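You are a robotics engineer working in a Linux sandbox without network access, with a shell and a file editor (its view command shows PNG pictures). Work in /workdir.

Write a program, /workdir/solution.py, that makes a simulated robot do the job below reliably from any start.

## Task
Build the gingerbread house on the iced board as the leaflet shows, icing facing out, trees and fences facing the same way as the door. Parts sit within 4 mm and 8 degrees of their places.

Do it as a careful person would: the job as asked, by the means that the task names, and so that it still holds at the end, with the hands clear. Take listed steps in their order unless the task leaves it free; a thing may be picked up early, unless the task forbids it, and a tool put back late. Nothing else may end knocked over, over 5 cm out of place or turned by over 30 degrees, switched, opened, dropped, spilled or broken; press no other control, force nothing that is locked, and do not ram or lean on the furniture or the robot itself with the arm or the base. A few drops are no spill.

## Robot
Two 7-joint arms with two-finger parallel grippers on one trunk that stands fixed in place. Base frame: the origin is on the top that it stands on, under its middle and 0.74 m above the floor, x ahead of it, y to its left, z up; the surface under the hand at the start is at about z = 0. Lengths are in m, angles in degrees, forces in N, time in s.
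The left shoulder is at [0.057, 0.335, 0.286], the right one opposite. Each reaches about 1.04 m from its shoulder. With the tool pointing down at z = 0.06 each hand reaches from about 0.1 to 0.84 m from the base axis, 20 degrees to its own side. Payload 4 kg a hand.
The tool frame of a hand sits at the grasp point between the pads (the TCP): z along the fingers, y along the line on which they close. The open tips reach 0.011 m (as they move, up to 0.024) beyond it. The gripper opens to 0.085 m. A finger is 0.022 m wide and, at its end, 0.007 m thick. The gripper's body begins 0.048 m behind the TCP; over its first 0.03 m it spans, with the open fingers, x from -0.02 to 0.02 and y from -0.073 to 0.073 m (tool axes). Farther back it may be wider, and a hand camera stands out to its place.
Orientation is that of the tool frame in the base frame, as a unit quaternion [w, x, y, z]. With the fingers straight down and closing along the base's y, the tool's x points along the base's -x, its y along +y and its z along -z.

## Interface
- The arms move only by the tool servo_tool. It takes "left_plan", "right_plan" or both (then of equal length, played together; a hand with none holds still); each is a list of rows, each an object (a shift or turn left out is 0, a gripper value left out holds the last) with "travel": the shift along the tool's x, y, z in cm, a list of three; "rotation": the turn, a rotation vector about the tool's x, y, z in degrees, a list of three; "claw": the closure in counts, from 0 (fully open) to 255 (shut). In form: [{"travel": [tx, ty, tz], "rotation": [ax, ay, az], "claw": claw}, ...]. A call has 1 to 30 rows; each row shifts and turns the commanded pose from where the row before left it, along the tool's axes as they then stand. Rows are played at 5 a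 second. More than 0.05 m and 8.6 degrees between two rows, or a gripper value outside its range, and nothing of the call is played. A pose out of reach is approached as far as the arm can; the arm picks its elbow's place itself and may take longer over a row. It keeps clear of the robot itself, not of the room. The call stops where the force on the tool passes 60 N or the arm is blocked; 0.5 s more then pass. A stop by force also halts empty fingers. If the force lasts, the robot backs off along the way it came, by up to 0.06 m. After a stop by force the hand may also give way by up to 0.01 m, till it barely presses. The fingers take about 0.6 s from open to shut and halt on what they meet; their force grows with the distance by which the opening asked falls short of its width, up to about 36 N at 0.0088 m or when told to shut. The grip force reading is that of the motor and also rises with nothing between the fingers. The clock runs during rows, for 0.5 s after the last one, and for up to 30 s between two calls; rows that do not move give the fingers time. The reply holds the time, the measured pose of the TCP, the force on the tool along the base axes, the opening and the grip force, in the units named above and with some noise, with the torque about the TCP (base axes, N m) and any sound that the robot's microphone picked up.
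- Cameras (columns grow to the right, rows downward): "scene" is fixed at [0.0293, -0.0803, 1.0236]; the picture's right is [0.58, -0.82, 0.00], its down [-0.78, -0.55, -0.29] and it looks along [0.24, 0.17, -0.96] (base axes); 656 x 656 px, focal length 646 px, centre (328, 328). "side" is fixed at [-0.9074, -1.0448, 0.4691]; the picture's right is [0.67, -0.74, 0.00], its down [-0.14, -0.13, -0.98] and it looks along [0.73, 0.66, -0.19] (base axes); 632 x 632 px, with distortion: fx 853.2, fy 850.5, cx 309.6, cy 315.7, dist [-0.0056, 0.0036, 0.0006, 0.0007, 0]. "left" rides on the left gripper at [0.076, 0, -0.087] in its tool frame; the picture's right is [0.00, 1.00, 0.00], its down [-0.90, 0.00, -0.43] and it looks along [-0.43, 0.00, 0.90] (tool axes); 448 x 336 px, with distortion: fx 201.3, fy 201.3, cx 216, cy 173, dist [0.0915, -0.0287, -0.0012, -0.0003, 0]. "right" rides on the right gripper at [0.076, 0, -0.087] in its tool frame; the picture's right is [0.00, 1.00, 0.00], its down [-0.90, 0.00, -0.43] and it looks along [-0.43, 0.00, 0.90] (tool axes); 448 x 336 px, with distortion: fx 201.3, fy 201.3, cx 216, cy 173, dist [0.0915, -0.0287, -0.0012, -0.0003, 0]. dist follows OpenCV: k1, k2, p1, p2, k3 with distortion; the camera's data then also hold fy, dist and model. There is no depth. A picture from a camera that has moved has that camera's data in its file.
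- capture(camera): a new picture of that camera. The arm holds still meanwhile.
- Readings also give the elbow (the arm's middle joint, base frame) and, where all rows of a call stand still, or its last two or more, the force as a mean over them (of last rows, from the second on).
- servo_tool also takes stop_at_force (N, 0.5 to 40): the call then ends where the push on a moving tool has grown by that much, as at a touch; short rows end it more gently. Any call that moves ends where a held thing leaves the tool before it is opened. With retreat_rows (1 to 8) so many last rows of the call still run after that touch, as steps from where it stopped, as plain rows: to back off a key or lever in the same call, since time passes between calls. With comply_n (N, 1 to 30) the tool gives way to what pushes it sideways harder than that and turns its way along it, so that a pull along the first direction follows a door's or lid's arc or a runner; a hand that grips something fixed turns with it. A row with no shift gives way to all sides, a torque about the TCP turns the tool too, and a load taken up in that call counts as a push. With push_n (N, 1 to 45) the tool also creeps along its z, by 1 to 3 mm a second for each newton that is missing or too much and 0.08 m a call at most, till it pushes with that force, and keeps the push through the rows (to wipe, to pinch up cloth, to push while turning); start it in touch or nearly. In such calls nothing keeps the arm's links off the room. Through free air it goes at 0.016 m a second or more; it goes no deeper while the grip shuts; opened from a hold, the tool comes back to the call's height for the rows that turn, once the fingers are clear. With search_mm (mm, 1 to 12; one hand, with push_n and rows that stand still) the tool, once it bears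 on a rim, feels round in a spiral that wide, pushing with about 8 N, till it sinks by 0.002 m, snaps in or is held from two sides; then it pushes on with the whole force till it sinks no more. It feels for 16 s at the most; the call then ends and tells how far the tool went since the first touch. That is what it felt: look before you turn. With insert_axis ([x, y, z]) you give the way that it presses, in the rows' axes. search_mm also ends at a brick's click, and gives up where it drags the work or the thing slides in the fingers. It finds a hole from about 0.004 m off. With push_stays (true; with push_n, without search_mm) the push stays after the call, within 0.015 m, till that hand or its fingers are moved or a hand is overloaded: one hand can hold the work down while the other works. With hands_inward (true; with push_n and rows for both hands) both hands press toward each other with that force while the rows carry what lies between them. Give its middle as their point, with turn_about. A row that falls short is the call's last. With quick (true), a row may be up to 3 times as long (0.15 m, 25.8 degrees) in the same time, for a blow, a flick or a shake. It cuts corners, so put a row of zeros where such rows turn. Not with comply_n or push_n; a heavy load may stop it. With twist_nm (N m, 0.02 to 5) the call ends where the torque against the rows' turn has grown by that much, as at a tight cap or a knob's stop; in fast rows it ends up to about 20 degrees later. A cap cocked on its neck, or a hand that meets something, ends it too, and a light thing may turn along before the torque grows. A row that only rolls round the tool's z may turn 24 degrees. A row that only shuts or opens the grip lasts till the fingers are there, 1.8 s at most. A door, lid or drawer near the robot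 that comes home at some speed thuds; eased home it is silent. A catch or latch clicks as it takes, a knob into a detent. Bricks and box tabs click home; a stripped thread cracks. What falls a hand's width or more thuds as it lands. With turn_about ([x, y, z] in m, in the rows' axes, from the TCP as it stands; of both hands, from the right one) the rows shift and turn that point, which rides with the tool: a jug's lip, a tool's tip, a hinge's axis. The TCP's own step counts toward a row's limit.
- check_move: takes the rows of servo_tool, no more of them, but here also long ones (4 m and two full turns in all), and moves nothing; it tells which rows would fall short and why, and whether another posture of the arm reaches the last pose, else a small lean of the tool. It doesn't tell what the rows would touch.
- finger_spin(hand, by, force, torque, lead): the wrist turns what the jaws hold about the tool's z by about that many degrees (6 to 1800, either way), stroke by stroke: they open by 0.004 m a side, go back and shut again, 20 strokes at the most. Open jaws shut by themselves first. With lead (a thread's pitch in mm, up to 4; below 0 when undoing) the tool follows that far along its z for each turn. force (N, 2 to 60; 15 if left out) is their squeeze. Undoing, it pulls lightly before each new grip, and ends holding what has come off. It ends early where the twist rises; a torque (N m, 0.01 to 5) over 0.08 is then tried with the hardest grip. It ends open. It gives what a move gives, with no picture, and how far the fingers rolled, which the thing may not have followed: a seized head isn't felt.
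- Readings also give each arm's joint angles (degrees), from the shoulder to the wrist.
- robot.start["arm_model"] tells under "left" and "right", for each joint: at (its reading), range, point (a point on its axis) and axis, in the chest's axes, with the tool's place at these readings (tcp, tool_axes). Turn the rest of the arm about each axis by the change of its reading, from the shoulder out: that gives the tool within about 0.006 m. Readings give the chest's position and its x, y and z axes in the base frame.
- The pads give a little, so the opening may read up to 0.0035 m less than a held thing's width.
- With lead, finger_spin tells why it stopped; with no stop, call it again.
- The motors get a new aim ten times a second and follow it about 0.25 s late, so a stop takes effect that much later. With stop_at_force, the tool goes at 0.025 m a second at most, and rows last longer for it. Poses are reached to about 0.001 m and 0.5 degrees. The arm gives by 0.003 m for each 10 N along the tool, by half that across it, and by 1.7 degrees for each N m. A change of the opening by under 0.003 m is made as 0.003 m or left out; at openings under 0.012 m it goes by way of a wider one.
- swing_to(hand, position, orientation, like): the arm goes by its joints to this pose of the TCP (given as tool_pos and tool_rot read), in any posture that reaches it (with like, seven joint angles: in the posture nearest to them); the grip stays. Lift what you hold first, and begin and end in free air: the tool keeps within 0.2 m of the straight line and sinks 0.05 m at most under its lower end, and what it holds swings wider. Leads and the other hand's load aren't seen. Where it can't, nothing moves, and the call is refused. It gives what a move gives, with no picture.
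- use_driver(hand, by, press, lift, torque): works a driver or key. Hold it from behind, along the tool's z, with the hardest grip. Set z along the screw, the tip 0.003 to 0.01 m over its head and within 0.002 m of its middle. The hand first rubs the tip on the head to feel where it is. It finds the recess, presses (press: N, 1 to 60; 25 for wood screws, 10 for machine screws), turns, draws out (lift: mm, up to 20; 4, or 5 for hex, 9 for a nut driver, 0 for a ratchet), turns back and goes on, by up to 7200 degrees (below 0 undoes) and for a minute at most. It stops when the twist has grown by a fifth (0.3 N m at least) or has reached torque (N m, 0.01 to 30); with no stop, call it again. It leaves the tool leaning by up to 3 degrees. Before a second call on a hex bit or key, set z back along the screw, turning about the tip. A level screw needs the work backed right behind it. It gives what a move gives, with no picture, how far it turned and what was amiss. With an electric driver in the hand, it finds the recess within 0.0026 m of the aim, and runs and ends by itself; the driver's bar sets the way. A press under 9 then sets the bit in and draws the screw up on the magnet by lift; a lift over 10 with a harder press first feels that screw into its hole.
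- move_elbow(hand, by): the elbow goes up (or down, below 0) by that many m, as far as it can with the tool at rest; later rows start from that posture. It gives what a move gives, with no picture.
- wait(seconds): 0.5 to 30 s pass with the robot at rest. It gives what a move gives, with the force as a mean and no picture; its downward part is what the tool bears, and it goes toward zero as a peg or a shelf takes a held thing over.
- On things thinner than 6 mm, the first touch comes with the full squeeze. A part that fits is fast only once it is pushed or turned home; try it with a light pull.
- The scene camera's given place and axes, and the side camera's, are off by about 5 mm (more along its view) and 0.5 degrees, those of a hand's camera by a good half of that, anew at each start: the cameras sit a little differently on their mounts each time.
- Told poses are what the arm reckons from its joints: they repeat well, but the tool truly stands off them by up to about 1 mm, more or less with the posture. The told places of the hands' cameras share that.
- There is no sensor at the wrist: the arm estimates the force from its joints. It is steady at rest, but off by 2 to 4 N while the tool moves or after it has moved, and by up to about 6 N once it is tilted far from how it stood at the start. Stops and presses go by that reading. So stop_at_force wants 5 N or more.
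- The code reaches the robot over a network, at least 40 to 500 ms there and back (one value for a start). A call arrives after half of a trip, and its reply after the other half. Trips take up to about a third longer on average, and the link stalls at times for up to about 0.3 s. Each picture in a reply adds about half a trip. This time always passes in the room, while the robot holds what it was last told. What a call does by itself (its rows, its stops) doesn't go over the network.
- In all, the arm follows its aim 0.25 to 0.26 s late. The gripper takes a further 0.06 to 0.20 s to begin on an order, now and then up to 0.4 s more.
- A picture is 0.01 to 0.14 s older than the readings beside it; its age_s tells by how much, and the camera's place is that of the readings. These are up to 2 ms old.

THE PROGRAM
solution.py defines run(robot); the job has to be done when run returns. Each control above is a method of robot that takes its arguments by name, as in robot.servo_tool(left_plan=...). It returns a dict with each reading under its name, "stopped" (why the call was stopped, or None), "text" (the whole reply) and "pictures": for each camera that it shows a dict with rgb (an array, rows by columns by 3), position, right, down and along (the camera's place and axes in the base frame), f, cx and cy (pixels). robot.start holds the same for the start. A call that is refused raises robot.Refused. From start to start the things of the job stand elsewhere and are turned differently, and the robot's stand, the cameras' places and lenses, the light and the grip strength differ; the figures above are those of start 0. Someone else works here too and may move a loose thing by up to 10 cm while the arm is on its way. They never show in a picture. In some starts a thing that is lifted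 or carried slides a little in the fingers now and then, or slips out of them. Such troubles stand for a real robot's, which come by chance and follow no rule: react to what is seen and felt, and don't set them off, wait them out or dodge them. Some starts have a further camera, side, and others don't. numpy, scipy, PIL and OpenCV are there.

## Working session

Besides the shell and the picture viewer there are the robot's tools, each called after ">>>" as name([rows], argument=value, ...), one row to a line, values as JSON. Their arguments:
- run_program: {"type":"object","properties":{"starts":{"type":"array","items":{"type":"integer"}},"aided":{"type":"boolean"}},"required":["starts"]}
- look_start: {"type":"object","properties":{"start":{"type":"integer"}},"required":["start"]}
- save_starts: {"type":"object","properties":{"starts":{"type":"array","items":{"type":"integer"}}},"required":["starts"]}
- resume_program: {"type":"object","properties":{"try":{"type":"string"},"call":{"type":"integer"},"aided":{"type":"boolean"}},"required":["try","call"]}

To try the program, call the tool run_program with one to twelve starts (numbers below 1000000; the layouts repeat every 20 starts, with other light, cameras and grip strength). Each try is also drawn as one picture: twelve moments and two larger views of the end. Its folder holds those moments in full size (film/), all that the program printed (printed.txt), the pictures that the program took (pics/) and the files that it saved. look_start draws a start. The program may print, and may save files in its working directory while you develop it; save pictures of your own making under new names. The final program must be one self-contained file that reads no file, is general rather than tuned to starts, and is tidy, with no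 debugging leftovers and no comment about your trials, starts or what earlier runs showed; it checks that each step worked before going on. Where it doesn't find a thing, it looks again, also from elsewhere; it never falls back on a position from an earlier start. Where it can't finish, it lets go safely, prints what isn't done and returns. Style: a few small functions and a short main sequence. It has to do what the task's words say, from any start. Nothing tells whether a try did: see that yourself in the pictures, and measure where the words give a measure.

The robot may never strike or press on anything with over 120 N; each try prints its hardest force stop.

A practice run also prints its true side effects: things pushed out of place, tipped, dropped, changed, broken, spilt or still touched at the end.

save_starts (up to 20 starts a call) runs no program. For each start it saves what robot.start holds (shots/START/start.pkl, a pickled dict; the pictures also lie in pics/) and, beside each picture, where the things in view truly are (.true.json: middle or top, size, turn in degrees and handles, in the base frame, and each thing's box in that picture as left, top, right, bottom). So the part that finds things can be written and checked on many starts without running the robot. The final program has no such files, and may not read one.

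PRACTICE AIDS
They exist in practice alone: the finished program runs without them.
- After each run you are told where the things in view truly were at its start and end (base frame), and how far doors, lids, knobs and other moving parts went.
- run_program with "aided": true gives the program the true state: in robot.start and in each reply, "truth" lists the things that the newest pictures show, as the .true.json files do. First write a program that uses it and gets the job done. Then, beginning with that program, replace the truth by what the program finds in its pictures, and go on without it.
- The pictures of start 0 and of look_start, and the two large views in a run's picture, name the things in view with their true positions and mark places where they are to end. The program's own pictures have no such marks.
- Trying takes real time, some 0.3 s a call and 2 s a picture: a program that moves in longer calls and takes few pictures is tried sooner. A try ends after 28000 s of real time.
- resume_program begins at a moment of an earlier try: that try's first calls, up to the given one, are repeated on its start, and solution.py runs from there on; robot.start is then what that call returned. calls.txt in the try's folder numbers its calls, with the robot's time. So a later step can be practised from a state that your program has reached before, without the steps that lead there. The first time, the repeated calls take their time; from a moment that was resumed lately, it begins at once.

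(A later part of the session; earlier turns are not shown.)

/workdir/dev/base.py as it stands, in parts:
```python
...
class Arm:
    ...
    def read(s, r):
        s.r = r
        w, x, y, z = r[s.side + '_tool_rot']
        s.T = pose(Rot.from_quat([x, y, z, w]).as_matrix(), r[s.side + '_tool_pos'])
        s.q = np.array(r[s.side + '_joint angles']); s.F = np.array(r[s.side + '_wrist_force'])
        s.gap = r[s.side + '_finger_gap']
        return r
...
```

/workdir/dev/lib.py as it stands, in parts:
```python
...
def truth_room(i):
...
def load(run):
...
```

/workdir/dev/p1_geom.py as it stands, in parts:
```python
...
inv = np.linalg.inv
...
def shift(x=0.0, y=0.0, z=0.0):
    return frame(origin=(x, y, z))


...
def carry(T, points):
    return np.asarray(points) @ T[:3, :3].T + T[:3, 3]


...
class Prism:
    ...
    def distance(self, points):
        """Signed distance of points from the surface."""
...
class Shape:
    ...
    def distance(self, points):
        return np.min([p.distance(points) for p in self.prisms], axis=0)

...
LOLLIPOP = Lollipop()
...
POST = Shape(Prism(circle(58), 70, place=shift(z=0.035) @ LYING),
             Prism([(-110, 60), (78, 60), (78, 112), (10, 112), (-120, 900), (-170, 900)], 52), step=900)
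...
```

```bash
cd /workdir/runs; cut -c1-190 023_start12/say.txt | grep -v '  board \[' | sed -n '1,62p'
```

```text
 871 #451 p0 STEP lollipop
 887 #458 p1   refit lollipop [ 0.1 -0.5  0. ] ypr [ 0.  -0.   0.6] 42/66 err [ 1.8 -0.3  0.6] tilt 82
 887 #458 p1   plan right cost 6.8 tilt 31 [ -9.  -33.4  14.4] ypr [164.3 -59.  103.6] [ 44.  45. -28. 113.  -6.  46. 132.] [ -4.  48. -26. 100.  -3.  56. 134.]
 925 #463 p2   refit lollipop [ 0.2 -0.1  0.1] ypr [-0.   0.  -0.2] 65/66 err [ 1.4 -0.3  0.5] tilt 82
 927 #464 p2     [around] [-0.   0.2  0.7] ypr [ 0.3  0.2 -0.1] F=[1.7, 2.1, 0.2] gap=80.5 grip=0.1
 928 #465 p2     [shut] [-0.1  0.   0.3] ypr [0.  0.1 0.2] F=[1.2, 2.3, 0.1] gap=67.5 grip=4.7
 930 #466 p2   !! right stopped in row 5 (right hand): the held thing left the tool; the commanded pose is now the measured one []
 930 #466 p2 TROUBLE the right arm was stopped: stopped in row 5 (right hand): the held thing left the tool; the commanded pose is now the measured one
1029 #513 p17 board [290.7 115.1  19.2] ypr [-84.8  -0.1   0.1] 2349/4152
1029 #513 p17   found fence [ 214.6 -178.5    6. ] ypr [79.8  0.  -0. ] 156/174 err [ 0.6 -1.5  0. ] tilt 0
1029 #513 p17   found fence [232.  -80.2   6.3] ypr [-100.2   -0.    -0. ] 269/301 err [ 1.  -1.2  0.3] tilt 0
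1029 #513 p17   found lollipop [146.5 -79.6   4.4] ypr [15.  82.1 -3.4] 327/335 err [ 0.3 -1.   1. ] tilt 82
1044 #517 p18   refit lollipop [0.1 0.6 0.2] ypr [ 0.  -0.   0.1] 64/66 err [ 0.4 -0.3  1. ] tilt 82
1044 #517 p18   plan left cost 2.3 tilt 10 [-29.7  -0.1  17.8] ypr [-180.  -88.   -0.] [  86.   35.    7.  111.   10.   36. -107.] [ 65.  52.   5.  71.   6.  52. -66.]
1097 #525 p19   refit lollipop [-0.4  1.1 -0.5] ypr [-0.  -0.   0.3] 64/66 err [-0.5 -0.   1.3] tilt 82
1100 #526 p19     [around] [-0.4 -1.  -0. ] ypr [ 0.2 -0.1 -0.1] F=[-0.1, 0.2, 0.4] gap=21.5 grip=0.1
1101 #527 p19     [shut] [-0.5  0.1 -0.1] ypr [ 0.2 -0.1 -0.1] F=[0.0, -0.4, -0.6] gap=6.0 grip=26.1
1102 #528 p19     [lifted] [-0.  -0.2  0.2] ypr [ 0.2 -0.1 -0.1] F=[-0.3, -0.3, -1.5] gap=6.0 grip=26.3
1132 #542 p20   refit lollipop [ 0.1 -0.7  0.6] ypr [0.  0.  0.2] 66/66 err [ 0.2 -0.7  1.5] tilt 82
1132 #542 p20   plan right cost 5.2 tilt 22 [48.2 -0.  44. ] ypr [180. -60. 180.] [ -7.  50. -37.  95.  21.  65. 143.] [97. 57. -2. 87. 48. 84. 30.]
1142 #547 p21   refit lollipop [ 0.1 -0.1  0.5] ypr [-0.  -0.   0.2] 66/66 err [ 0.4 -0.6  1.5] tilt 82
1145 #548 p21     [around] [ 0.2  0.3 -0. ] ypr [-0.2  0.   0.1] F=[0.2, 1.0, 0.9] gap=38.5 grip=0.0
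1146 #549 p21     [shut] [0.3 0.1 0.3] ypr [-0.2  0.1  0.1] F=[0.2, 0.9, 1.0] gap=21.5 grip=27.7
1148 #550 p21     [lifted] [ 0.3 -0.2 -0.2] ypr [-0.2  0.1  0.1] F=[0.6, 2.2, -2.7] gap=21.5 grip=26.9
1162 #553 p21     [entry] [-0.5  0.2  0. ] ypr [0.  0.2 0.1] F=[-0.8, -2.0, -0.2] gap=21.5 grip=27.0
1174 #557 p21   watch doubt 1.24 [ 0.08 -0.15  0.08] [56. 35. -1. 95.  9. 72. 24.]
1174 #559 p23   regard lollipop [1.9 0.  0.3] ypr [ 0.  -1.1  0.2] 90/93 err [-0.6  0.   0.6] tilt 1
1174 #559 p23     at [ 2.9 -0.  40.7] ypr [-0.1 -0.9  0.2] F [-0.8, -2.0, -0.2] grip 27.0
1176 #562 p25   regard lollipop [ 0.8 -0.2  0. ] ypr [ 0.  -0.4 -0.3] 87/96 err [ 0.1 -0.2  1.1] tilt 0
1176 #562 p25     at [ 1.1 -0.2 18.1] ypr [ 0.1 -0.7 -0.2] F [0.4, -1.2, 1.8] grip 27.0
1180 #566 p25     [poised] [ 0.1  0.2 -0.6] ypr [-0.2  0.1  0. ] F=[-0.7, -2.3, 0.5] gap=21.5 grip=27.2
1182 #567 p25   !! right stopped in row 3 (right hand): the force on the tool changed by as much as was asked; the commanded pose now lies on the row's line, as far along as the tool got []
1182 #567 p25     [in] [ 0. -0.  0.] ypr [ 0.  0. -0.] F=[-1.0, -2.3, 2.2] gap=21.5 grip=26.6
1182 #569 p27   regard lollipop [-0.3 -0.2 -0.3] ypr [-0.  -0.2 -0.2] 72/84 err [-0.2 -0.3  0.3] tilt 1
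1182 #569 p27     at [-0.5  0.2 11.4] ypr [-0.1 -0.4 -0.5] F [-1.0, -2.3, 2.2] grip 26.6
1182 #569 p27   MISSED
1184 #572 p29   regard lollipop [ 0.3 -0.3 -0.1] ypr [-0.  -0.1 -0.2] 88/96 err [ 0.6 -0.3  1. ] tilt 1
1184 #572 p29     at [ 0.3 -0.4 18. ] ypr [-0.   0.  -0.2] F [-0.3, -0.9, -0.8] grip 27.4
1188 #576 p29     [poised] [ 0.1 -0.2  0.9] ypr [ 0.3  0.  -0.2] F=[-0.1, -1.7, 0.2] gap=21.5 grip=28.0
1190 #577 p29   !! right stopped in row 4 (right hand): the force on the tool changed by as much as was asked; the commanded pose now lies on the row's line, as far along as the tool got []
1190 #577 p29     [in] [0. 0. 0.] ypr [-0.  0. -0.] F=[-0.3, -2.6, 0.4] gap=21.5 grip=26.9
1190 #579 p31   regard lollipop [0.2 0.3 0.2] ypr [-0.  -0.4  0.3] 73/85 err [ 0.5 -0.7  0.3] tilt 2
1190 #579 p31     at [ 0.   0.7 11.3] ypr [-0.  -0.3  0.6] F [-0.3, -2.6, 0.4] grip 26.9
1190 #579 p31   MISSED
1192 #582 p33   regard lollipop [ 0.1 -0.  -0.2] ypr [-0.1  0.2 -0. ] 87/97 err [ 0.5 -0.3  0.6] tilt 2
1192 #582 p33     at [-0.1 -0.3 17.7] ypr [-0.1  0.5 -0.1] F [-1.2, -0.6, -0.2] grip 27.4
1193 #583 p33     [poised] [-0.3  0.2  0.5] ypr [-0.   0.5  0.2] F=[-1.5, -0.7, 0.1] gap=21.5 grip=27.6
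1195 #584 p33   !! right stopped in row 3 (right hand): the force on the tool changed by as much as was asked; the commanded pose now lies on the row's line, as far along as the tool got []
1195 #584 p33     [in] [ 0.  0. -0.] ypr [ 0.  0. -0.] F=[-0.9, -1.1, 1.0] gap=21.5 grip=26.9
1195 #586 p35   regard lollipop [-0.3  0.   0.2] ypr [-0.   0.2  0.1] 71/84 err [ 0.2 -0.7  0.3] tilt 2
1195 #586 p35     at [ 0.3  0.7 11.3] ypr [0.  0.6 0.1] F [-0.9, -1.1, 1.0] grip 26.9
1195 #586 p35   MISSED
1196 #589 p37   regard lollipop [ 0.2 -0.4  0.2] ypr [-0.  -0.2 -0.2] 91/96 err [ 0.1 -0.9  0.3] tilt 1
1196 #589 p37     at [ 0.4 -0.8 18.3] ypr [-0.2 -0.4 -0.1] F [-0.1, -1.5, 0.1] grip 27.2
1200 #593 p37     [poised] [ 0.4 -0.2  0.7] ypr [ 0.  -0.4  0.2] F=[0.3, -1.7, 0.7] gap=21.5 grip=27.3
1202 #594 p37   !! right stopped in row 4 (right hand): the force on the tool changed by as much as was asked; the commanded pose now lies on the row's line, as far along as the tool got []
1202 #594 p37     [in] [ 0.  0. -0.] ypr [ 0.  0. -0.] F=[0.4, -1.6, 1.9] gap=21.5 grip=27.2
1202 #596 p39   regard lollipop [-0.5  0.3 -0.4] ypr [-0.1  0.8 -0.1] 75/86 err [ 0.7 -0.1  0.4] tilt 1
1202 #596 p39     at [-1.3  0.3 11.4] ypr [-0.2  0.3 -0.2] F [0.4, -1.6, 1.9] grip 27.2
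1202 #596 p39   MISSED
1204 #599 p41   regard lollipop [-0.4  0.1  0.1] ypr [-0.  -0.2  0.1] 83/96 err [ 0.1 -0.4  0.3] tilt 2
1204 #599 p41     at [-0.  -0.4 17.3] ypr [0.2 0.3 0.2] F [-0.3, 0.2, 0.3] grip 27.1
```

```bash
cd /workdir/runs; cut -c1-150 023_start12/say.txt | grep -v '  board \[' | sed -n '62,200p' | grep -E ' at |MISSED|STEP|PLACED|AMISS|TRUE|over' | cut -c1-110; cd ../dev; python - <<'E'
exec(open('lib.py').read())
room,arms=truth_room(12); l=[p for p in room.loose if p.shape is LOLLIPOP][0]
print(carry(l.pose,(0,0,.057)))
for z in (0,.02,.03,.04,.05): print(z, POST.distance(carry(shift(z=z)@l.pose,LOLLIPOP.skin)).min())
E
```

```text
1204 #599 p41     at [-0.  -0.4 17.3] ypr [0.2 0.3 0.2] F [-0.3, 0.2, 0.3] grip 27.1
1209 #606 p43     at [ 0.1  1.7 11.4] ypr [0.1 0.5 0.2] F [-0.5, -1.1, 7.0] grip 27.4
1209 #606 p43   MISSED
1211 #609 p45     at [ 0.5 -0.6 18. ] ypr [ 0.2 -0.3  0.2] F [0.3, -0.5, -0.7] grip 27.1
1217 #616 p47     at [-0.1 -1.  11.4] ypr [ 0.2  0.7 -0.1] F [-1.1, -0.9, 0.7] grip 26.8
1217 #616 p47   MISSED
1219 #619 p49     at [ 0.4 -0.6 18.1] ypr [-0.2 -0.7  0.1] F [0.6, -1.0, -0.7] grip 27.2
1224 #626 p51     at [ 2.1 -0.5  7.4] ypr [-0.2  0.1  0.2] F [-0.2, -2.4, 1.1] grip 27.3
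1226 #629 p53     at [ 1.9 -0.6  0.5] ypr [-0.1 -0.9 -0.5] F [-0.5, 0.2, 1.7] grip 26.8
1229 #633 p55   PLACED lollipop 2.3 mm 0.8 deg [ 1.7 -0.6 -0. ] ypr [-0.3  0.7  0.5]
1229 #633 p55   TRUE ga[0 1 1]/0 ga[0 0 1]/0 wa[0 0 0]/0 wa[2 0 0]/0 ro[0 2 0]/40 ro[ 0 -1  0]/40 ch[0 0 0]/0 
1229 #633 p55 STEP left fence
1283 #657 p59     at [-3.8 -0.4 42. ] ypr [-0.2  5.4 -0.1] F [0.9, 0.2, 0.4] grip 2.5
1285 #660 p61     at [-1.6  0.2 19.5] ypr [-0.1  4.7  0.1] F [1.6, 0.9, 0.2] grip 2.9
1292 #667 p63     at [-0.6 -0.1  5.4] ypr [-0.2  1.8 -0.1] F [1.1, -1.3, -0.6] grip 3.2
1293 #670 p65     at [-0.1 -0.1  0.4] ypr [-0.2  1.6 -0.1] F [0.9, -0.3, -0.7] grip 2.6
1296 #674 p67   PLACED left fence 0.3 mm 0.8 deg [-0.5  0.   0.2] ypr [-0.2  0.7 -0. ]
1296 #674 p67   TRUE ga[0 1 1]/0 ga[0 0 1]/0 wa[0 0 0]/0 wa[1 0 0]/0 ro[0 2 0]/40 ro[ 0 -1  0]/40 ch[0 0 0]/0 
1296 #674 p67 STEP right fence
1366 #703 p71     at [-2.5 -0.3 41.8] ypr [0.1 5.1 0.1] F [0.1, 0.3, -2.1] grip 3.0
1368 #706 p73     at [-2.2  0.1 18.8] ypr [0.2 4.8 0.1] F [-1.8, 0.0, -0.8] grip 2.5
1375 #713 p75     at [-2.   0.1  6.7] ypr [0.2 3.5 0. ] F [-1.1, -0.3, -1.6] grip 3.0
1376 #716 p77     at [-2.   0.1  0.8] ypr [0.  2.5 0.1] F [-1.3, -0.7, -0.3] grip 3.1
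1378 #719 p79     at [-2.1  0.1  1.1] ypr [0.1 2.9 0.1] F [-1.4, -0.8, -0.6] grip 3.1
1378 #719 p79   MISSED
1380 #722 p81     at [ 0.2 -0.6 18.8] ypr [ 0.   2.3 -0.1] F [0.0, -0.2, -1.9] grip 3.2
1387 #729 p83     at [-1.7  0.1  6.7] ypr [0.1 2.3 0. ] F [-1.3, -1.3, 0.0] grip 2.7
1388 #732 p85     at [-2.6 -0.2  1.1] ypr [-0.1  2.9 -0.2] F [-1.3, 0.2, 0.3] grip 3.0
1390 #735 p87     at [-2.2  0.1  0.9] ypr [-0.1  2.7 -0. ] F [-0.9, 0.2, 2.2] grip 2.9
1390 #735 p87   MISSED
1392 #738 p89     at [-0.1 -1.3 19.3] ypr [-0.1  2.3 -0.1] F [0.0, 0.9, -1.2] grip 3.0
1399 #745 p91     at [-1.7  0.8  6.7] ypr [-0.   1.5 -0. ] F [-1.2, 1.2, -0.1] grip 2.7
1401 #748 p93     at [-1.9  0.6  0.6] ypr [-0.   1.8 -0.1] F [-2.0, -0.2, -0.9] grip 3.5
1404 #752 p95   PLACED right fence 0.6 mm 0.9 deg [-0.6 -0.1  0.1] ypr [ 0.2 -0.1 -0.8]
1404 #752 p95   TRUE ga[0 1 1]/0 ga[0 0 1]/0 wa[0 0 0]/0 wa[2 0 0]/0 ro[0 2 0]/40 ro[ 0 -1  0]/40 ch[0 1 0]/0 
1447 #765 p98   over gable [-0.1  1.1  0.1] ypr [0.2 0.  0.8] 19/22 err [ 1.4 -0.5  0. ] tilt 0
1447 #765 p98   over gable [0.3 0.1 0.2] ypr [-0.   0.1  0.2] 16/17 err [0.2 0.5 0.8] tilt 0
1447 #765 p98   over wall [-0.3 -0.6 -0.7] ypr [-0.2 -0.  -4. ] 24/71 err [ 1.1 -1.3  0.2] tilt 0
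1447 #765 p98   over wall [-0. -0.  0.] ypr [0. 0. 0.] 0/0 err [ 0.3  1.  -1.1] tilt 0
1447 #765 p98   over roof slab [-0.   0.2  0.2] ypr [ 0.2 -0.  -0.9] 83/138 err [ 0.9 -0.7  1.3] tilt 40
1447 #765 p98   over roof slab [-0.1  0.2 -0.4] ypr [-0.4  0.1 -0.9] 105/163 err [1.2 0.2 0.2] tilt 40
1447 #765 p98   over chimney [ 0.5 -0.5  1.2] ypr [-0.8  0.2 -0.5] 90/152 err [ 0.1 -0.7  1.1] tilt 0
1447 #765 p98   over tree [-0.4  0.7  0.4] ypr [0.5 0.1 0.2] 156/193 err [ 1.4  0.2 -0.3] tilt 0
1447 #765 p98   over tree [-0.1 -0.1  0. ] ypr [ 0.1 -0.1 -0.7] 103/124 err [ 0.8  0.1 -0. ] tilt 0
1447 #765 p98   over lollipop [ 0.  -0.3 -0. ] ypr [-0.   0.8 -0.3] 77/92 err [ 1.5 -1.   0.9] tilt 4
1447 #765 p98   over fence [ 0.  -0.4  0.2] ypr [ 0.2 -0.2 -1.7] 128/142 err [ 1.6 -0.   1.3] tilt 0
1447 #765 p98   over fence [0.3 0.3 0.4] ypr [-0.4  0.1 -0.6] 135/143 err [0.9 0.5 1.5] tilt 0
1447 #765 p98   PLACED left roof slab 0.9 mm 1.4 deg [-0.4 -0.8  0.4] ypr [-0.5 -0.5 -1.2]
1447 #765 p98   PLACED right roof slab 1.5 mm 0.9 deg [-0.5  1.5 -0.4] ypr [-0.6  0.4  0.6]
1447 #765 p98   PLACED chimney 0.5 mm 2.1 deg [-0.1 -0.2 -0.4] ypr [ 1.   0.7 -1.7]
1447 #765 p98   PLACED lollipop 2.8 mm 1.5 deg [ 1.7 -0.9 -0. ] ypr [-0.3  1.5  0.2]
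1458 #769 p98   PLACED door gable 0.9 mm 0.6 deg [-0.5  1.1 -0.5] ypr [-0.1  0.   0.6]
1458 #769 p98   PLACED window gable 0.3 mm 0.9 deg [0.2 1.1 0.1] ypr [-0.2 -0.1  0.9]
1458 #769 p98   PLACED left wall 0.3 mm 0.4 deg [ 0.3  0.  -0.2] ypr [-0.  -0.2 -0.3]
1458 #769 p98   PLACED right wall 2.8 mm 0.5 deg [ 0.7  1.4 -2.4] ypr [-0.1  0.1  0.4]
1458 #769 p98   PLACED left roof slab 0.9 mm 1.4 deg [-0.4 -0.8  0.4] ypr [-0.5 -0.5 -1.2]
1458 #769 p98   PLACED right roof slab 1.5 mm 0.9 deg [-0.5  1.5 -0.4] ypr [-0.6  0.4  0.6]
1458 #769 p98   PLACED chimney 0.5 mm 2.1 deg [-0.1 -0.2 -0.4] ypr [ 1.   0.7 -1.7]
1458 #769 p98   PLACED left tree 1.3 mm 0.7 deg [ 0.2  0.6 -1. ] ypr [-0.3  0.6  0.2]
1458 #769 p98   PLACED right tree 1.4 mm 0.4 deg [-1.   0.5 -0.9] ypr [ 0.2  0.3 -0.1]
1458 #769 p98   PLACED lollipop 2.8 mm 1.5 deg [ 1.7 -0.9 -0. ] ypr [-0.3  1.5  0.2]
1458 #769 p98   PLACED left fence 0.5 mm 1.8 deg [-0.5 -0.4  0.4] ypr [ 0.   0.5 -1.7]
1458 #769 p98   PLACED right fence 0.9 mm 1.4 deg [-0.3  0.2  0.5] ypr [-0.2 -0.1 -1.4]
[0.09 0.02 0.01]
0 0.02317447392912479
0.02 0.020103687325199824
0.03 0.011190690138331991
0.04 0.0015064698126606405
0.05 -0.002203002405494356
```

```bash
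cd /workdir/dev; cat > t32.py <<'E'
exec(open('lib.py').read())
import re
for run in sys.argv[1:]:
    D=pickle.load(open(f'/workdir/runs/{run}/log.pkl','rb')); print(run)
    for f in D['fits']:
        if f['part']=='LOLLIPOP':
            T=inv(f['board'])@f['pose']; eyes=[carry(inv(f['board']),D['shots'][k]['told'][:3,3])-[.026,-.052,0] for k in f['shots']]
            if T[2,3]<0.002: print('  tip',(T[:3,3]*1000-[26,-52,-12]).round(1),'axis',(T[:2,2]*57).round(1),'x',T[:2,0].round(1),'eyes',[(e*100).round().astype(int).tolist() for e in eyes])
E
python t32.py 020_start3 020_start6 022_start1 022_start2 022_start3 023_start12
```

```text
020_start3
  tip [-0.4 -0.  11. ] axis [0.6 0.7] x [0.5 0.9] eyes [[-6, -11, 4], [-17, 0, 16]]
  tip [ 0.2  0.9 10.8] axis [-0.1 -0. ] x [0.5 0.9] eyes [[-6, -11, 3], [-17, 0, 16]]
  tip [-0.4  1.2 11. ] axis [ 0.  -0.2] x [0.5 0.9] eyes [[-6, -11, 3], [-17, 0, 16]]
  tip [ 1.5  0.1 11. ] axis [-0.7  0.1] x [0.5 0.9] eyes [[-6, -11, 3], [-17, 0, 17]]
  tip [ 0.7  0.1 11.1] axis [0.6 1.1] x [0.5 0.9] eyes [[-6, -11, 3], [-17, 0, 17]]
  tip [-0.5 -1.3 10.9] axis [0.1 0.2] x [0.5 0.9] eyes [[-6, -11, 3], [-17, 0, 17]]
  tip [-1.1  0.5 11. ] axis [0.6 1.4] x [0.5 0.9] eyes [[-6, -11, 3], [-17, 0, 17]]
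  tip [ 1.5 -2.7 11.1] axis [-0.2  0.2] x [0.5 0.9] eyes [[-6, -11, 3], [-17, 0, 17]]
  tip [-1.5 -0.2 10.9] axis [-0.   0.9] x [0.5 0.9] eyes [[-6, -11, 3], [-17, 0, 17]]
  tip [ 1.7  0.4 11. ] axis [-0.7 -0.9] x [0.5 0.9] eyes [[-6, -11, 3], [-17, 0, 17]]
020_start6
  tip [ 0.4 -0.7 11.6] axis [-0.1 -0.2] x [0.5 0.9] eyes [[-6, -11, 4], [-18, 1, 21]]
  tip [ 0.1 -0.   7.4] axis [ 0.4 -0.1] x [0.5 0.9] eyes [[-6, -11, 3], [-18, 1, 21]]
  tip [0.1 0.7 0.7] axis [ 1.2 -0.2] x [0.5 0.9] eyes [[-6, -11, 3], [-18, 1, 21]]
  tip [ 1.1  0.7 -0.1] axis [-1.1 -0.6] x [0.5 0.9] eyes [[-8, -13, 4], [-18, 1, 21]]
022_start1
  tip [ 0.   1.3 12. ] axis [-0.2 -0.1] x [0.7 0.7] eyes [[-9, -9, 9], [15, 1, 20]]
  tip [ 1.1 -0.  12. ] axis [-0.1  0.2] x [0.7 0.7] eyes [[-9, -9, 9], [15, 1, 20]]
  tip [ 1.1  0.7 11.9] axis [0.6 0.7] x [0.7 0.7] eyes [[-9, -9, 9], [15, 1, 20]]
  tip [-0.6 -0.8  7.7] axis [-0.1 -0. ] x [0.7 0.7] eyes [[-9, -9, 8], [15, 1, 20]]
  tip [-1.  -1.2  0.4] axis [-0.3  0. ] x [0.7 0.7] eyes [[-9, -9, 7], [15, 1, 20]]
  tip [-0.5 -0.4  0.1] axis [-0.   0.1] x [0.7 0.7] eyes [[-11, -10, 10], [15, 1, 20]]
  tip [ 0.1 -0.   0.1] axis [-0.4  0. ] x [0.7 0.7] eyes [[-20, 5, 23], [-9, -8, 23], [13, 11, 23]]
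022_start2
  tip [0.3 0.4 8.6] axis [-0.9 -1.1] x [0.5 0.9] eyes [[-6, -11, 10], [19, 7, 16]]
  tip [0.  0.1 0.6] axis [-1.2 -0.3] x [0.5 0.9] eyes [[-6, -11, 10], [19, 7, 16]]
  tip [2.1 2.4 0.1] axis [-2.4 -2.4] x [0.5 0.9] eyes [[-7, -12, 12], [19, 7, 16]]
  tip [ 1.6  1.3 -0.1] axis [-2.2 -1.2] x [0.5 0.9] eyes [[-20, 5, 23], [-9, -8, 23], [13, 11, 24]]
022_start3
  tip [0.1 0.1 7.5] axis [-0.6 -0.5] x [0.5 0.9] eyes [[-6, -11, 4], [13, 0, 20]]
  tip [-0.7 -0.4  0.7] axis [ 0.1 -0.5] x [0.5 0.9] eyes [[-6, -11, 3], [13, 0, 20]]
  tip [ 0.2  0.6 -0.2] axis [ 2.5 -0.6] x [0.5 0.9] eyes [[-8, -13, 5], [13, 0, 20]]
  tip [0.9 0.7 0.1] axis [ 2.3 -0.5] x [0.5 0.9] eyes [[-20, 5, 24], [-3, -9, 23], [13, 11, 23]]
023_start12
  tip [-0.4 -0.3 11.4] axis [-0.6 -0.1] x [0.5 0.9] eyes [[-6, -11, 4], [15, 6, 18]]
  tip [-0.6  0.4 11.3] axis [ 0.3 -0.6] x [0.5 0.9] eyes [[-6, -11, 4], [15, 6, 18]]
  tip [-0.5  0.6 11.3] axis [0.4 0.4] x [0.5 0.9] eyes [[-6, -11, 5], [15, 6, 18]]
  tip [-0.9 -1.  11.4] axis [-0.   0.3] x [0.5 0.9] eyes [[-6, -11, 4], [15, 6, 18]]
  tip [-1.4  0.9 11.4] axis [0.5 0.3] x [0.5 0.9] eyes [[-6, -11, 4], [15, 6, 18]]
  tip [ 0.8 -0.5 11.4] axis [0.2 0.6] x [0.5 0.9] eyes [[-6, -11, 4], [15, 6, 18]]
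  tip [1.5 1.5 7.4] axis [ 0.3 -0. ] x [0.5 0.9] eyes [[-6, -11, 4], [15, 6, 18]]
  tip [1.4 1.3 0.5] axis [-0.9 -0.5] x [0.5 0.9] eyes [[-6, -11, 3], [15, 6, 18]]
  tip [ 1.4  1.2 -0. ] axis [0.8 0.3] x [0.5 0.9] eyes [[-7, -13, 5], [15, 6, 18]]
  tip [ 1.6  1.  -0. ] axis [0.9 1.2] x [0.5 0.9] eyes [[-20, 5, 24], [-3, -9, 24], [15, 5, 24]]
```

```bash
cd /workdir; sed -n '564,568p' runs/023_start12/calls.txt; cp solution.py dev/last_build.py; cat > solution.py <<'E'
import numpy as np
from scipy.spatial.transform import Rotation
def run(robot):
    r=robot.wait(seconds=0.5); w,x,y,z=r["right_tool_rot"]; R=Rotation.from_quat([x,y,z,w]).as_matrix()
    down=R.T@[0,0,-1.]; p0=np.array(r["right_tool_pos"])
    def go(d,**k):
        return robot.servo_tool(right_plan=[{"travel":(R.T@np.array(d)*.1).tolist()}],**k)
    for dx,dy in ((0,0),(-1,0.5),(0,-2.5),(2.5,0)):
        p=np.array(robot.wait(seconds=0.5)["right_tool_pos"]); go((p0-p)*1000+[dx,dy,0])
        r=robot.servo_tool(right_plan=[{"travel":[0,0,0]}]*3,push_n=6,search_mm=4,insert_axis=down.tolist())
        print(r["time"],r["stopped"],((np.array(r["right_tool_pos"])-p0)*1000).round(1),r["right_wrist_force"],[l[:300] for l in r["text"].splitlines() if 'search' in l or 'touch' in l or 'felt' in l])
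        s=robot.capture(camera="left"); print([t for t in s["truth"] if "lolli" in t["name"] or "board" in t["name"]])
        robot.capture(camera="right")
        p=np.array(r["right_tool_pos"]); go([0,0,(p0-p)[2]*1000+1])
E
```

```text
564 1178.7 s servo_tool
565 1179.5 s servo_tool
566 1180.4 s servo_tool
567 1181.9 s servo_tool
568 1182.0 s capture
```

>>> resume_program(try="023_start12", call=566, aided=true)

```text
start 12: the program ran to its end; ended at 1275 s after 25 calls; force stops 0; side effects: none; picture: runs/024_start12/film.png
truly, at the start (base frame, m): iced board middle [0.29, 0.116, 0.009], turned -85.0 degrees; door gable middle [0.41, 0.31, 0.059], turned -90.0 degrees; window gable middle [0.41, 0.45, 0.059], turned -90.0 degrees; gingerbread wall middle [0.35, 0.45, 0.038], turned -90.0 degrees; biscuit tree middle [0.295, -0.061, 0.041], turned -100.0 degrees; biscuit fence middle [0.231, -0.079, 0.025], turned -100.0 degrees; gingerbread wall middle [0.35, 0.31, 0.038], turned -90.0 degrees; biscuit tree middle [0.282, -0.136, 0.041], turned -100.0 degrees; biscuit fence middle [0.214, -0.177, 0.025], turned -100.0 degrees; red lollipop middle [0.091, -0.003, 0.008], turned -165.0 degrees; roof slab middle [0.083, 0.474, 0.012], turned 154.0 degrees; roof slab middle [0.251, 0.278, 0.012], turned -85.0 degrees; biscuit chimney middle [0.137, -0.137, 0.019], turned 9.0 degrees; gingerbread leaflet middle [0.553, 0.067, 0.133], turned -90.0 degrees; biscuit rack middle [0.38, 0.38, 0.009], turned -90.0 degrees; biscuit rack middle [0.252, -0.133, 0.009], turned -100.0 degrees
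truly, at the end (base frame, m): iced board middle [0.292, 0.115, 0.009], turned -85.0 degrees; door gable middle [0.282, 0.115, 0.059], turned -85.0 degrees; window gable middle [0.372, 0.123, 0.059], turned 95.0 degrees; gingerbread wall middle [0.331, 0.077, 0.038], turned 5.0 degrees; biscuit tree middle [0.234, 0.176, 0.041], turned -85.0 degrees; biscuit fence middle [0.231, -0.079, 0.025], turned -100.0 degrees; biscuit tree middle [0.246, 0.045, 0.041], turned -85.0 degrees; biscuit fence middle [0.214, -0.177, 0.025], turned -100.0 degrees; red lollipop middle [0.105, -0.045, 0.008], turned -164.0 degrees; roof slab middle [0.33, 0.085, 0.098], turned -85.0 degrees; roof slab middle [0.324, 0.153, 0.098], turned -85.0 degrees; biscuit chimney middle [0.327, 0.119, 0.128], turned 95.0 degrees; biscuit rack middle [0.252, -0.133, 0.009], turned -100.0 degrees; gingerbread leaflet middle [0.553, 0.067, 0.133], turned -90.0 degrees; biscuit rack middle [0.38, 0.38, 0.009], turned -90.0 degrees; chilled dough log middle [0.365, -0.3, 0.04], turned -90.0 degrees
1201.7 None [  0.8   0.7 -44.8] [-0.7, -4.3, 8.4] ['the right tool went since the first touch: [0.0006, 0.0005, -0.0001]']
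[{'name': 'iced board', 'centre': [0.29, 0.116, 0.009], 'size': [0.196, 0.224, 0.018], 'yaw': -85.0, 'tilt': 0, 'foot_top_z': [0.0, 0.018]}, {'name': 'red lollipop', 'centre': [0.105, -0.045, 0.008], 'size': [0.022, 0.022, 0.068], 'yaw': -164.0, 'tilt': 82, 'foot_top_z': [-0.01, 0.026]}]
1225.7 None [ -0.6   1.8 -45. ] [0.5, -3.4, 6.8] ['the right tool went since the first touch: [0.0003, 0.0007, -0.0001]']
[{'name': 'iced board', 'centre': [0.291, 0.116, 0.009], 'size': [0.196, 0.224, 0.018], 'yaw': -85.0, 'tilt': 0, 'foot_top_z': [0.0, 0.018]}, {'name': 'red lollipop', 'centre': [0.105, -0.045, 0.008], 'size': [0.022, 0.022, 0.068], 'yaw': -164.0, 'tilt': 82, 'foot_top_z': [-0.01, 0.026]}]
1249.7 None [  0.3  -1.9 -44.8] [1.2, -1.8, 4.6] ['the right tool went since the first touch: [0.0004, 0.0004, 0.0]']
[{'name': 'iced board', 'centre': [0.291, 0.115, 0.009], 'size': [0.196, 0.224, 0.018], 'yaw': -85.0, 'tilt': 0, 'foot_top_z': [0.0, 0.018]}, {'name': 'red lollipop', 'centre': [0.105, -0.045, 0.008], 'size': [0.022, 0.022, 0.068], 'yaw': -164.0, 'tilt': 82, 'foot_top_z': [-0.01, 0.026]}]
1273.8 None [  3.4   0.2 -44.8] [0.5, -3.0, 6.4] ['the right tool went since the first touch: [0.0005, 0.0005, 0.0]']
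[{'name': 'iced board', 'centre': [0.292, 0.115, 0.009], 'size': [0.196, 0.224, 0.018], 'yaw': -85.0, 'tilt': 0, 'foot_top_z': [0.0, 0.018]}, {'name': 'red lollipop', 'centre': [0.105, -0.045, 0.008], 'size': [0.022, 0.022, 0.068], 'yaw': -164.0, 'tilt': 82, 'foot_top_z': [-0.01, 0.026]}]
```

```bash
cd /workdir; sed -i 's/right/LEFT/g; s/"left"/"right"/; s/LEFT/left/g' solution.py; cat solution.py | head -20
```

```text
import numpy as np
from scipy.spatial.transform import Rotation
def run(robot):
    r=robot.wait(seconds=0.5); w,x,y,z=r["left_tool_rot"]; R=Rotation.from_quat([x,y,z,w]).as_matrix()
    down=R.T@[0,0,-1.]; p0=np.array(r["left_tool_pos"])
    def go(d,**k):
        return robot.servo_tool(left_plan=[{"travel":(R.T@np.array(d)*.1).tolist()}],**k)
    for dx,dy in ((0,0),(-1,0.5),(0,-2.5),(2.5,0)):
        p=np.array(robot.wait(seconds=0.5)["left_tool_pos"]); go((p0-p)*1000+[dx,dy,0])
        r=robot.servo_tool(left_plan=[{"travel":[0,0,0]}]*3,push_n=6,search_mm=4,insert_axis=down.tolist())
        print(r["time"],r["stopped"],((np.array(r["left_tool_pos"])-p0)*1000).round(1),r["left_wrist_force"],[l[:300] for l in r["text"].splitlines() if 'search' in l or 'touch' in l or 'felt' in l])
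        s=robot.capture(camera="right"); print([t for t in s["truth"] if "lolli" in t["name"] or "board" in t["name"]])
        robot.capture(camera="left")
        p=np.array(r["left_tool_pos"]); go([0,0,(p0-p)[2]*1000+1])
```

>>> resume_program(try="022_start1", call=507, aided=true)

```text
start 1: the program ran to its end; ended at 1229 s after 25 calls; force stops 0; side effects: gin lolly is still touched; picture: runs/025_start1/film.png
truly, at the start (base frame, m): iced board middle [0.239, -0.138, 0.009], turned -88.0 degrees; door gable middle [0.371, 0.052, 0.059], turned -94.0 degrees; window gable middle [0.381, 0.192, 0.059], turned -94.0 degrees; gingerbread wall middle [0.321, 0.196, 0.038], turned -94.0 degrees; biscuit tree middle [0.289, -0.318, 0.041], turned -85.0 degrees; biscuit fence middle [0.232, -0.352, 0.025], turned -85.0 degrees; gingerbread wall middle [0.311, 0.056, 0.038], turned -94.0 degrees; biscuit tree middle [0.296, -0.394, 0.041], turned -85.0 degrees; biscuit fence middle [0.241, -0.451, 0.025], turned -85.0 degrees; red lollipop middle [0.393, -0.328, 0.008], turned -68.0 degrees; roof slab middle [0.056, 0.182, 0.012], turned -15.0 degrees; roof slab middle [0.184, 0.031, 0.012], turned -77.0 degrees; biscuit chimney middle [0.404, -0.4, 0.019], turned -86.0 degrees; gingerbread leaflet middle [0.529, -0.13, 0.133], turned -90.0 degrees; chilled dough log middle [0.315, -0.55, 0.04], turned -90.0 degrees; biscuit rack middle [0.267, -0.399, 0.009], turned -85.0 degrees
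truly, at the end (base frame, m): iced board middle [0.237, -0.139, 0.009], turned -88.0 degrees; door gable middle [0.227, -0.139, 0.059], turned -88.0 degrees; window gable middle [0.318, -0.136, 0.059], turned 92.0 degrees; gingerbread wall middle [0.275, -0.179, 0.038], turned 2.0 degrees; biscuit tree middle [0.183, -0.075, 0.041], turned -88.0 degrees; biscuit fence middle [0.232, -0.352, 0.025], turned -85.0 degrees; gingerbread wall middle [0.272, -0.096, 0.038], turned -178.0 degrees; biscuit tree middle [0.188, -0.206, 0.041], turned -88.0 degrees; biscuit fence middle [0.241, -0.451, 0.025], turned -85.0 degrees; red lollipop middle [0.18, -0.159, 0.063], turned 47.0 degrees; roof slab middle [0.274, -0.172, 0.098], turned 92.0 degrees; roof slab middle [0.271, -0.103, 0.098], turned -88.0 degrees; biscuit chimney middle [0.272, -0.137, 0.128], turned -88.0 degrees; biscuit rack middle [0.267, -0.399, 0.009], turned -85.0 degrees; gingerbread leaflet middle [0.529, -0.13, 0.133], turned -90.0 degrees; biscuit rack middle [0.346, 0.124, 0.009], turned -94.0 degrees
1169.6 stopped in row 3 (left hand): it sank and bears again, or is held from two sides; the commanded pose is now the measured one [ -0.1   2.9 -13.2] [1.5, -2.2, 2.5] ['the left tool went since the first touch: [-0.0004, 0.0036, -0.0122]']
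[{'name': 'iced board', 'centre': [0.239, -0.138, 0.009], 'size': [0.196, 0.224, 0.018], 'yaw': -88.0, 'tilt': 0, 'foot_top_z': [0.0, 0.018]}, {'name': 'red lollipop', 'centre': [0.188, -0.164, 0.04], 'size': [0.022, 0.022, 0.068], 'yaw': 45.0, 'tilt': 2, 'foot_top_z': [0.006, 0.075]}]
1181.0 stopped in row 3 (left hand): it sank and bears again, or is held from two sides; the commanded pose is now the measured one [  1.2   3.9 -13.7] [2.7, -2.1, 3.2] ['the left tool went since the first touch: [0.0022, 0.0037, -0.0123]']
[{'name': 'iced board', 'centre': [0.239, -0.138, 0.009], 'size': [0.196, 0.224, 0.018], 'yaw': -88.0, 'tilt': 0, 'foot_top_z': [0.0, 0.018]}, {'name': 'red lollipop', 'centre': [0.189, -0.164, 0.04], 'size': [0.022, 0.022, 0.068], 'yaw': 45.0, 'tilt': 4, 'foot_top_z': [0.005, 0.075]}]
1203.4 None [-0.8 -5.  -3.9] [4.7, 0.7, 8.0] ['the left tool went since the first touch: [-0.0005, -0.0026, -0.0021]']
[{'name': 'iced board', 'centre': [0.237, -0.139, 0.009], 'size': [0.196, 0.224, 0.018], 'yaw': -88.0, 'tilt': 0, 'foot_top_z': [0.0, 0.018]}, {'name': 'red lollipop', 'centre': [0.183, -0.168, 0.052], 'size': [0.022, 0.022, 0.068], 'yaw': 46.0, 'tilt': 12, 'foot_top_z': [0.016, 0.088]}]
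1225.9 None [  2.5  -4.6 -17.1] [1.6, -2.5, 0.6] ['the left tool went since the first touch: [-0.0007, -0.0038, -0.0129]']
[{'name': 'iced board', 'centre': [0.237, -0.139, 0.009], 'size': [0.196, 0.224, 0.018], 'yaw': -88.0, 'tilt': 0, 'foot_top_z': [0.0, 0.018]}, {'name': 'red lollipop', 'centre': [0.179, -0.161, 0.045], 'size': [0.022, 0.022, 0.068], 'yaw': 47.0, 'tilt': 42, 'foot_top_z': [0.012, 0.079]}]
```

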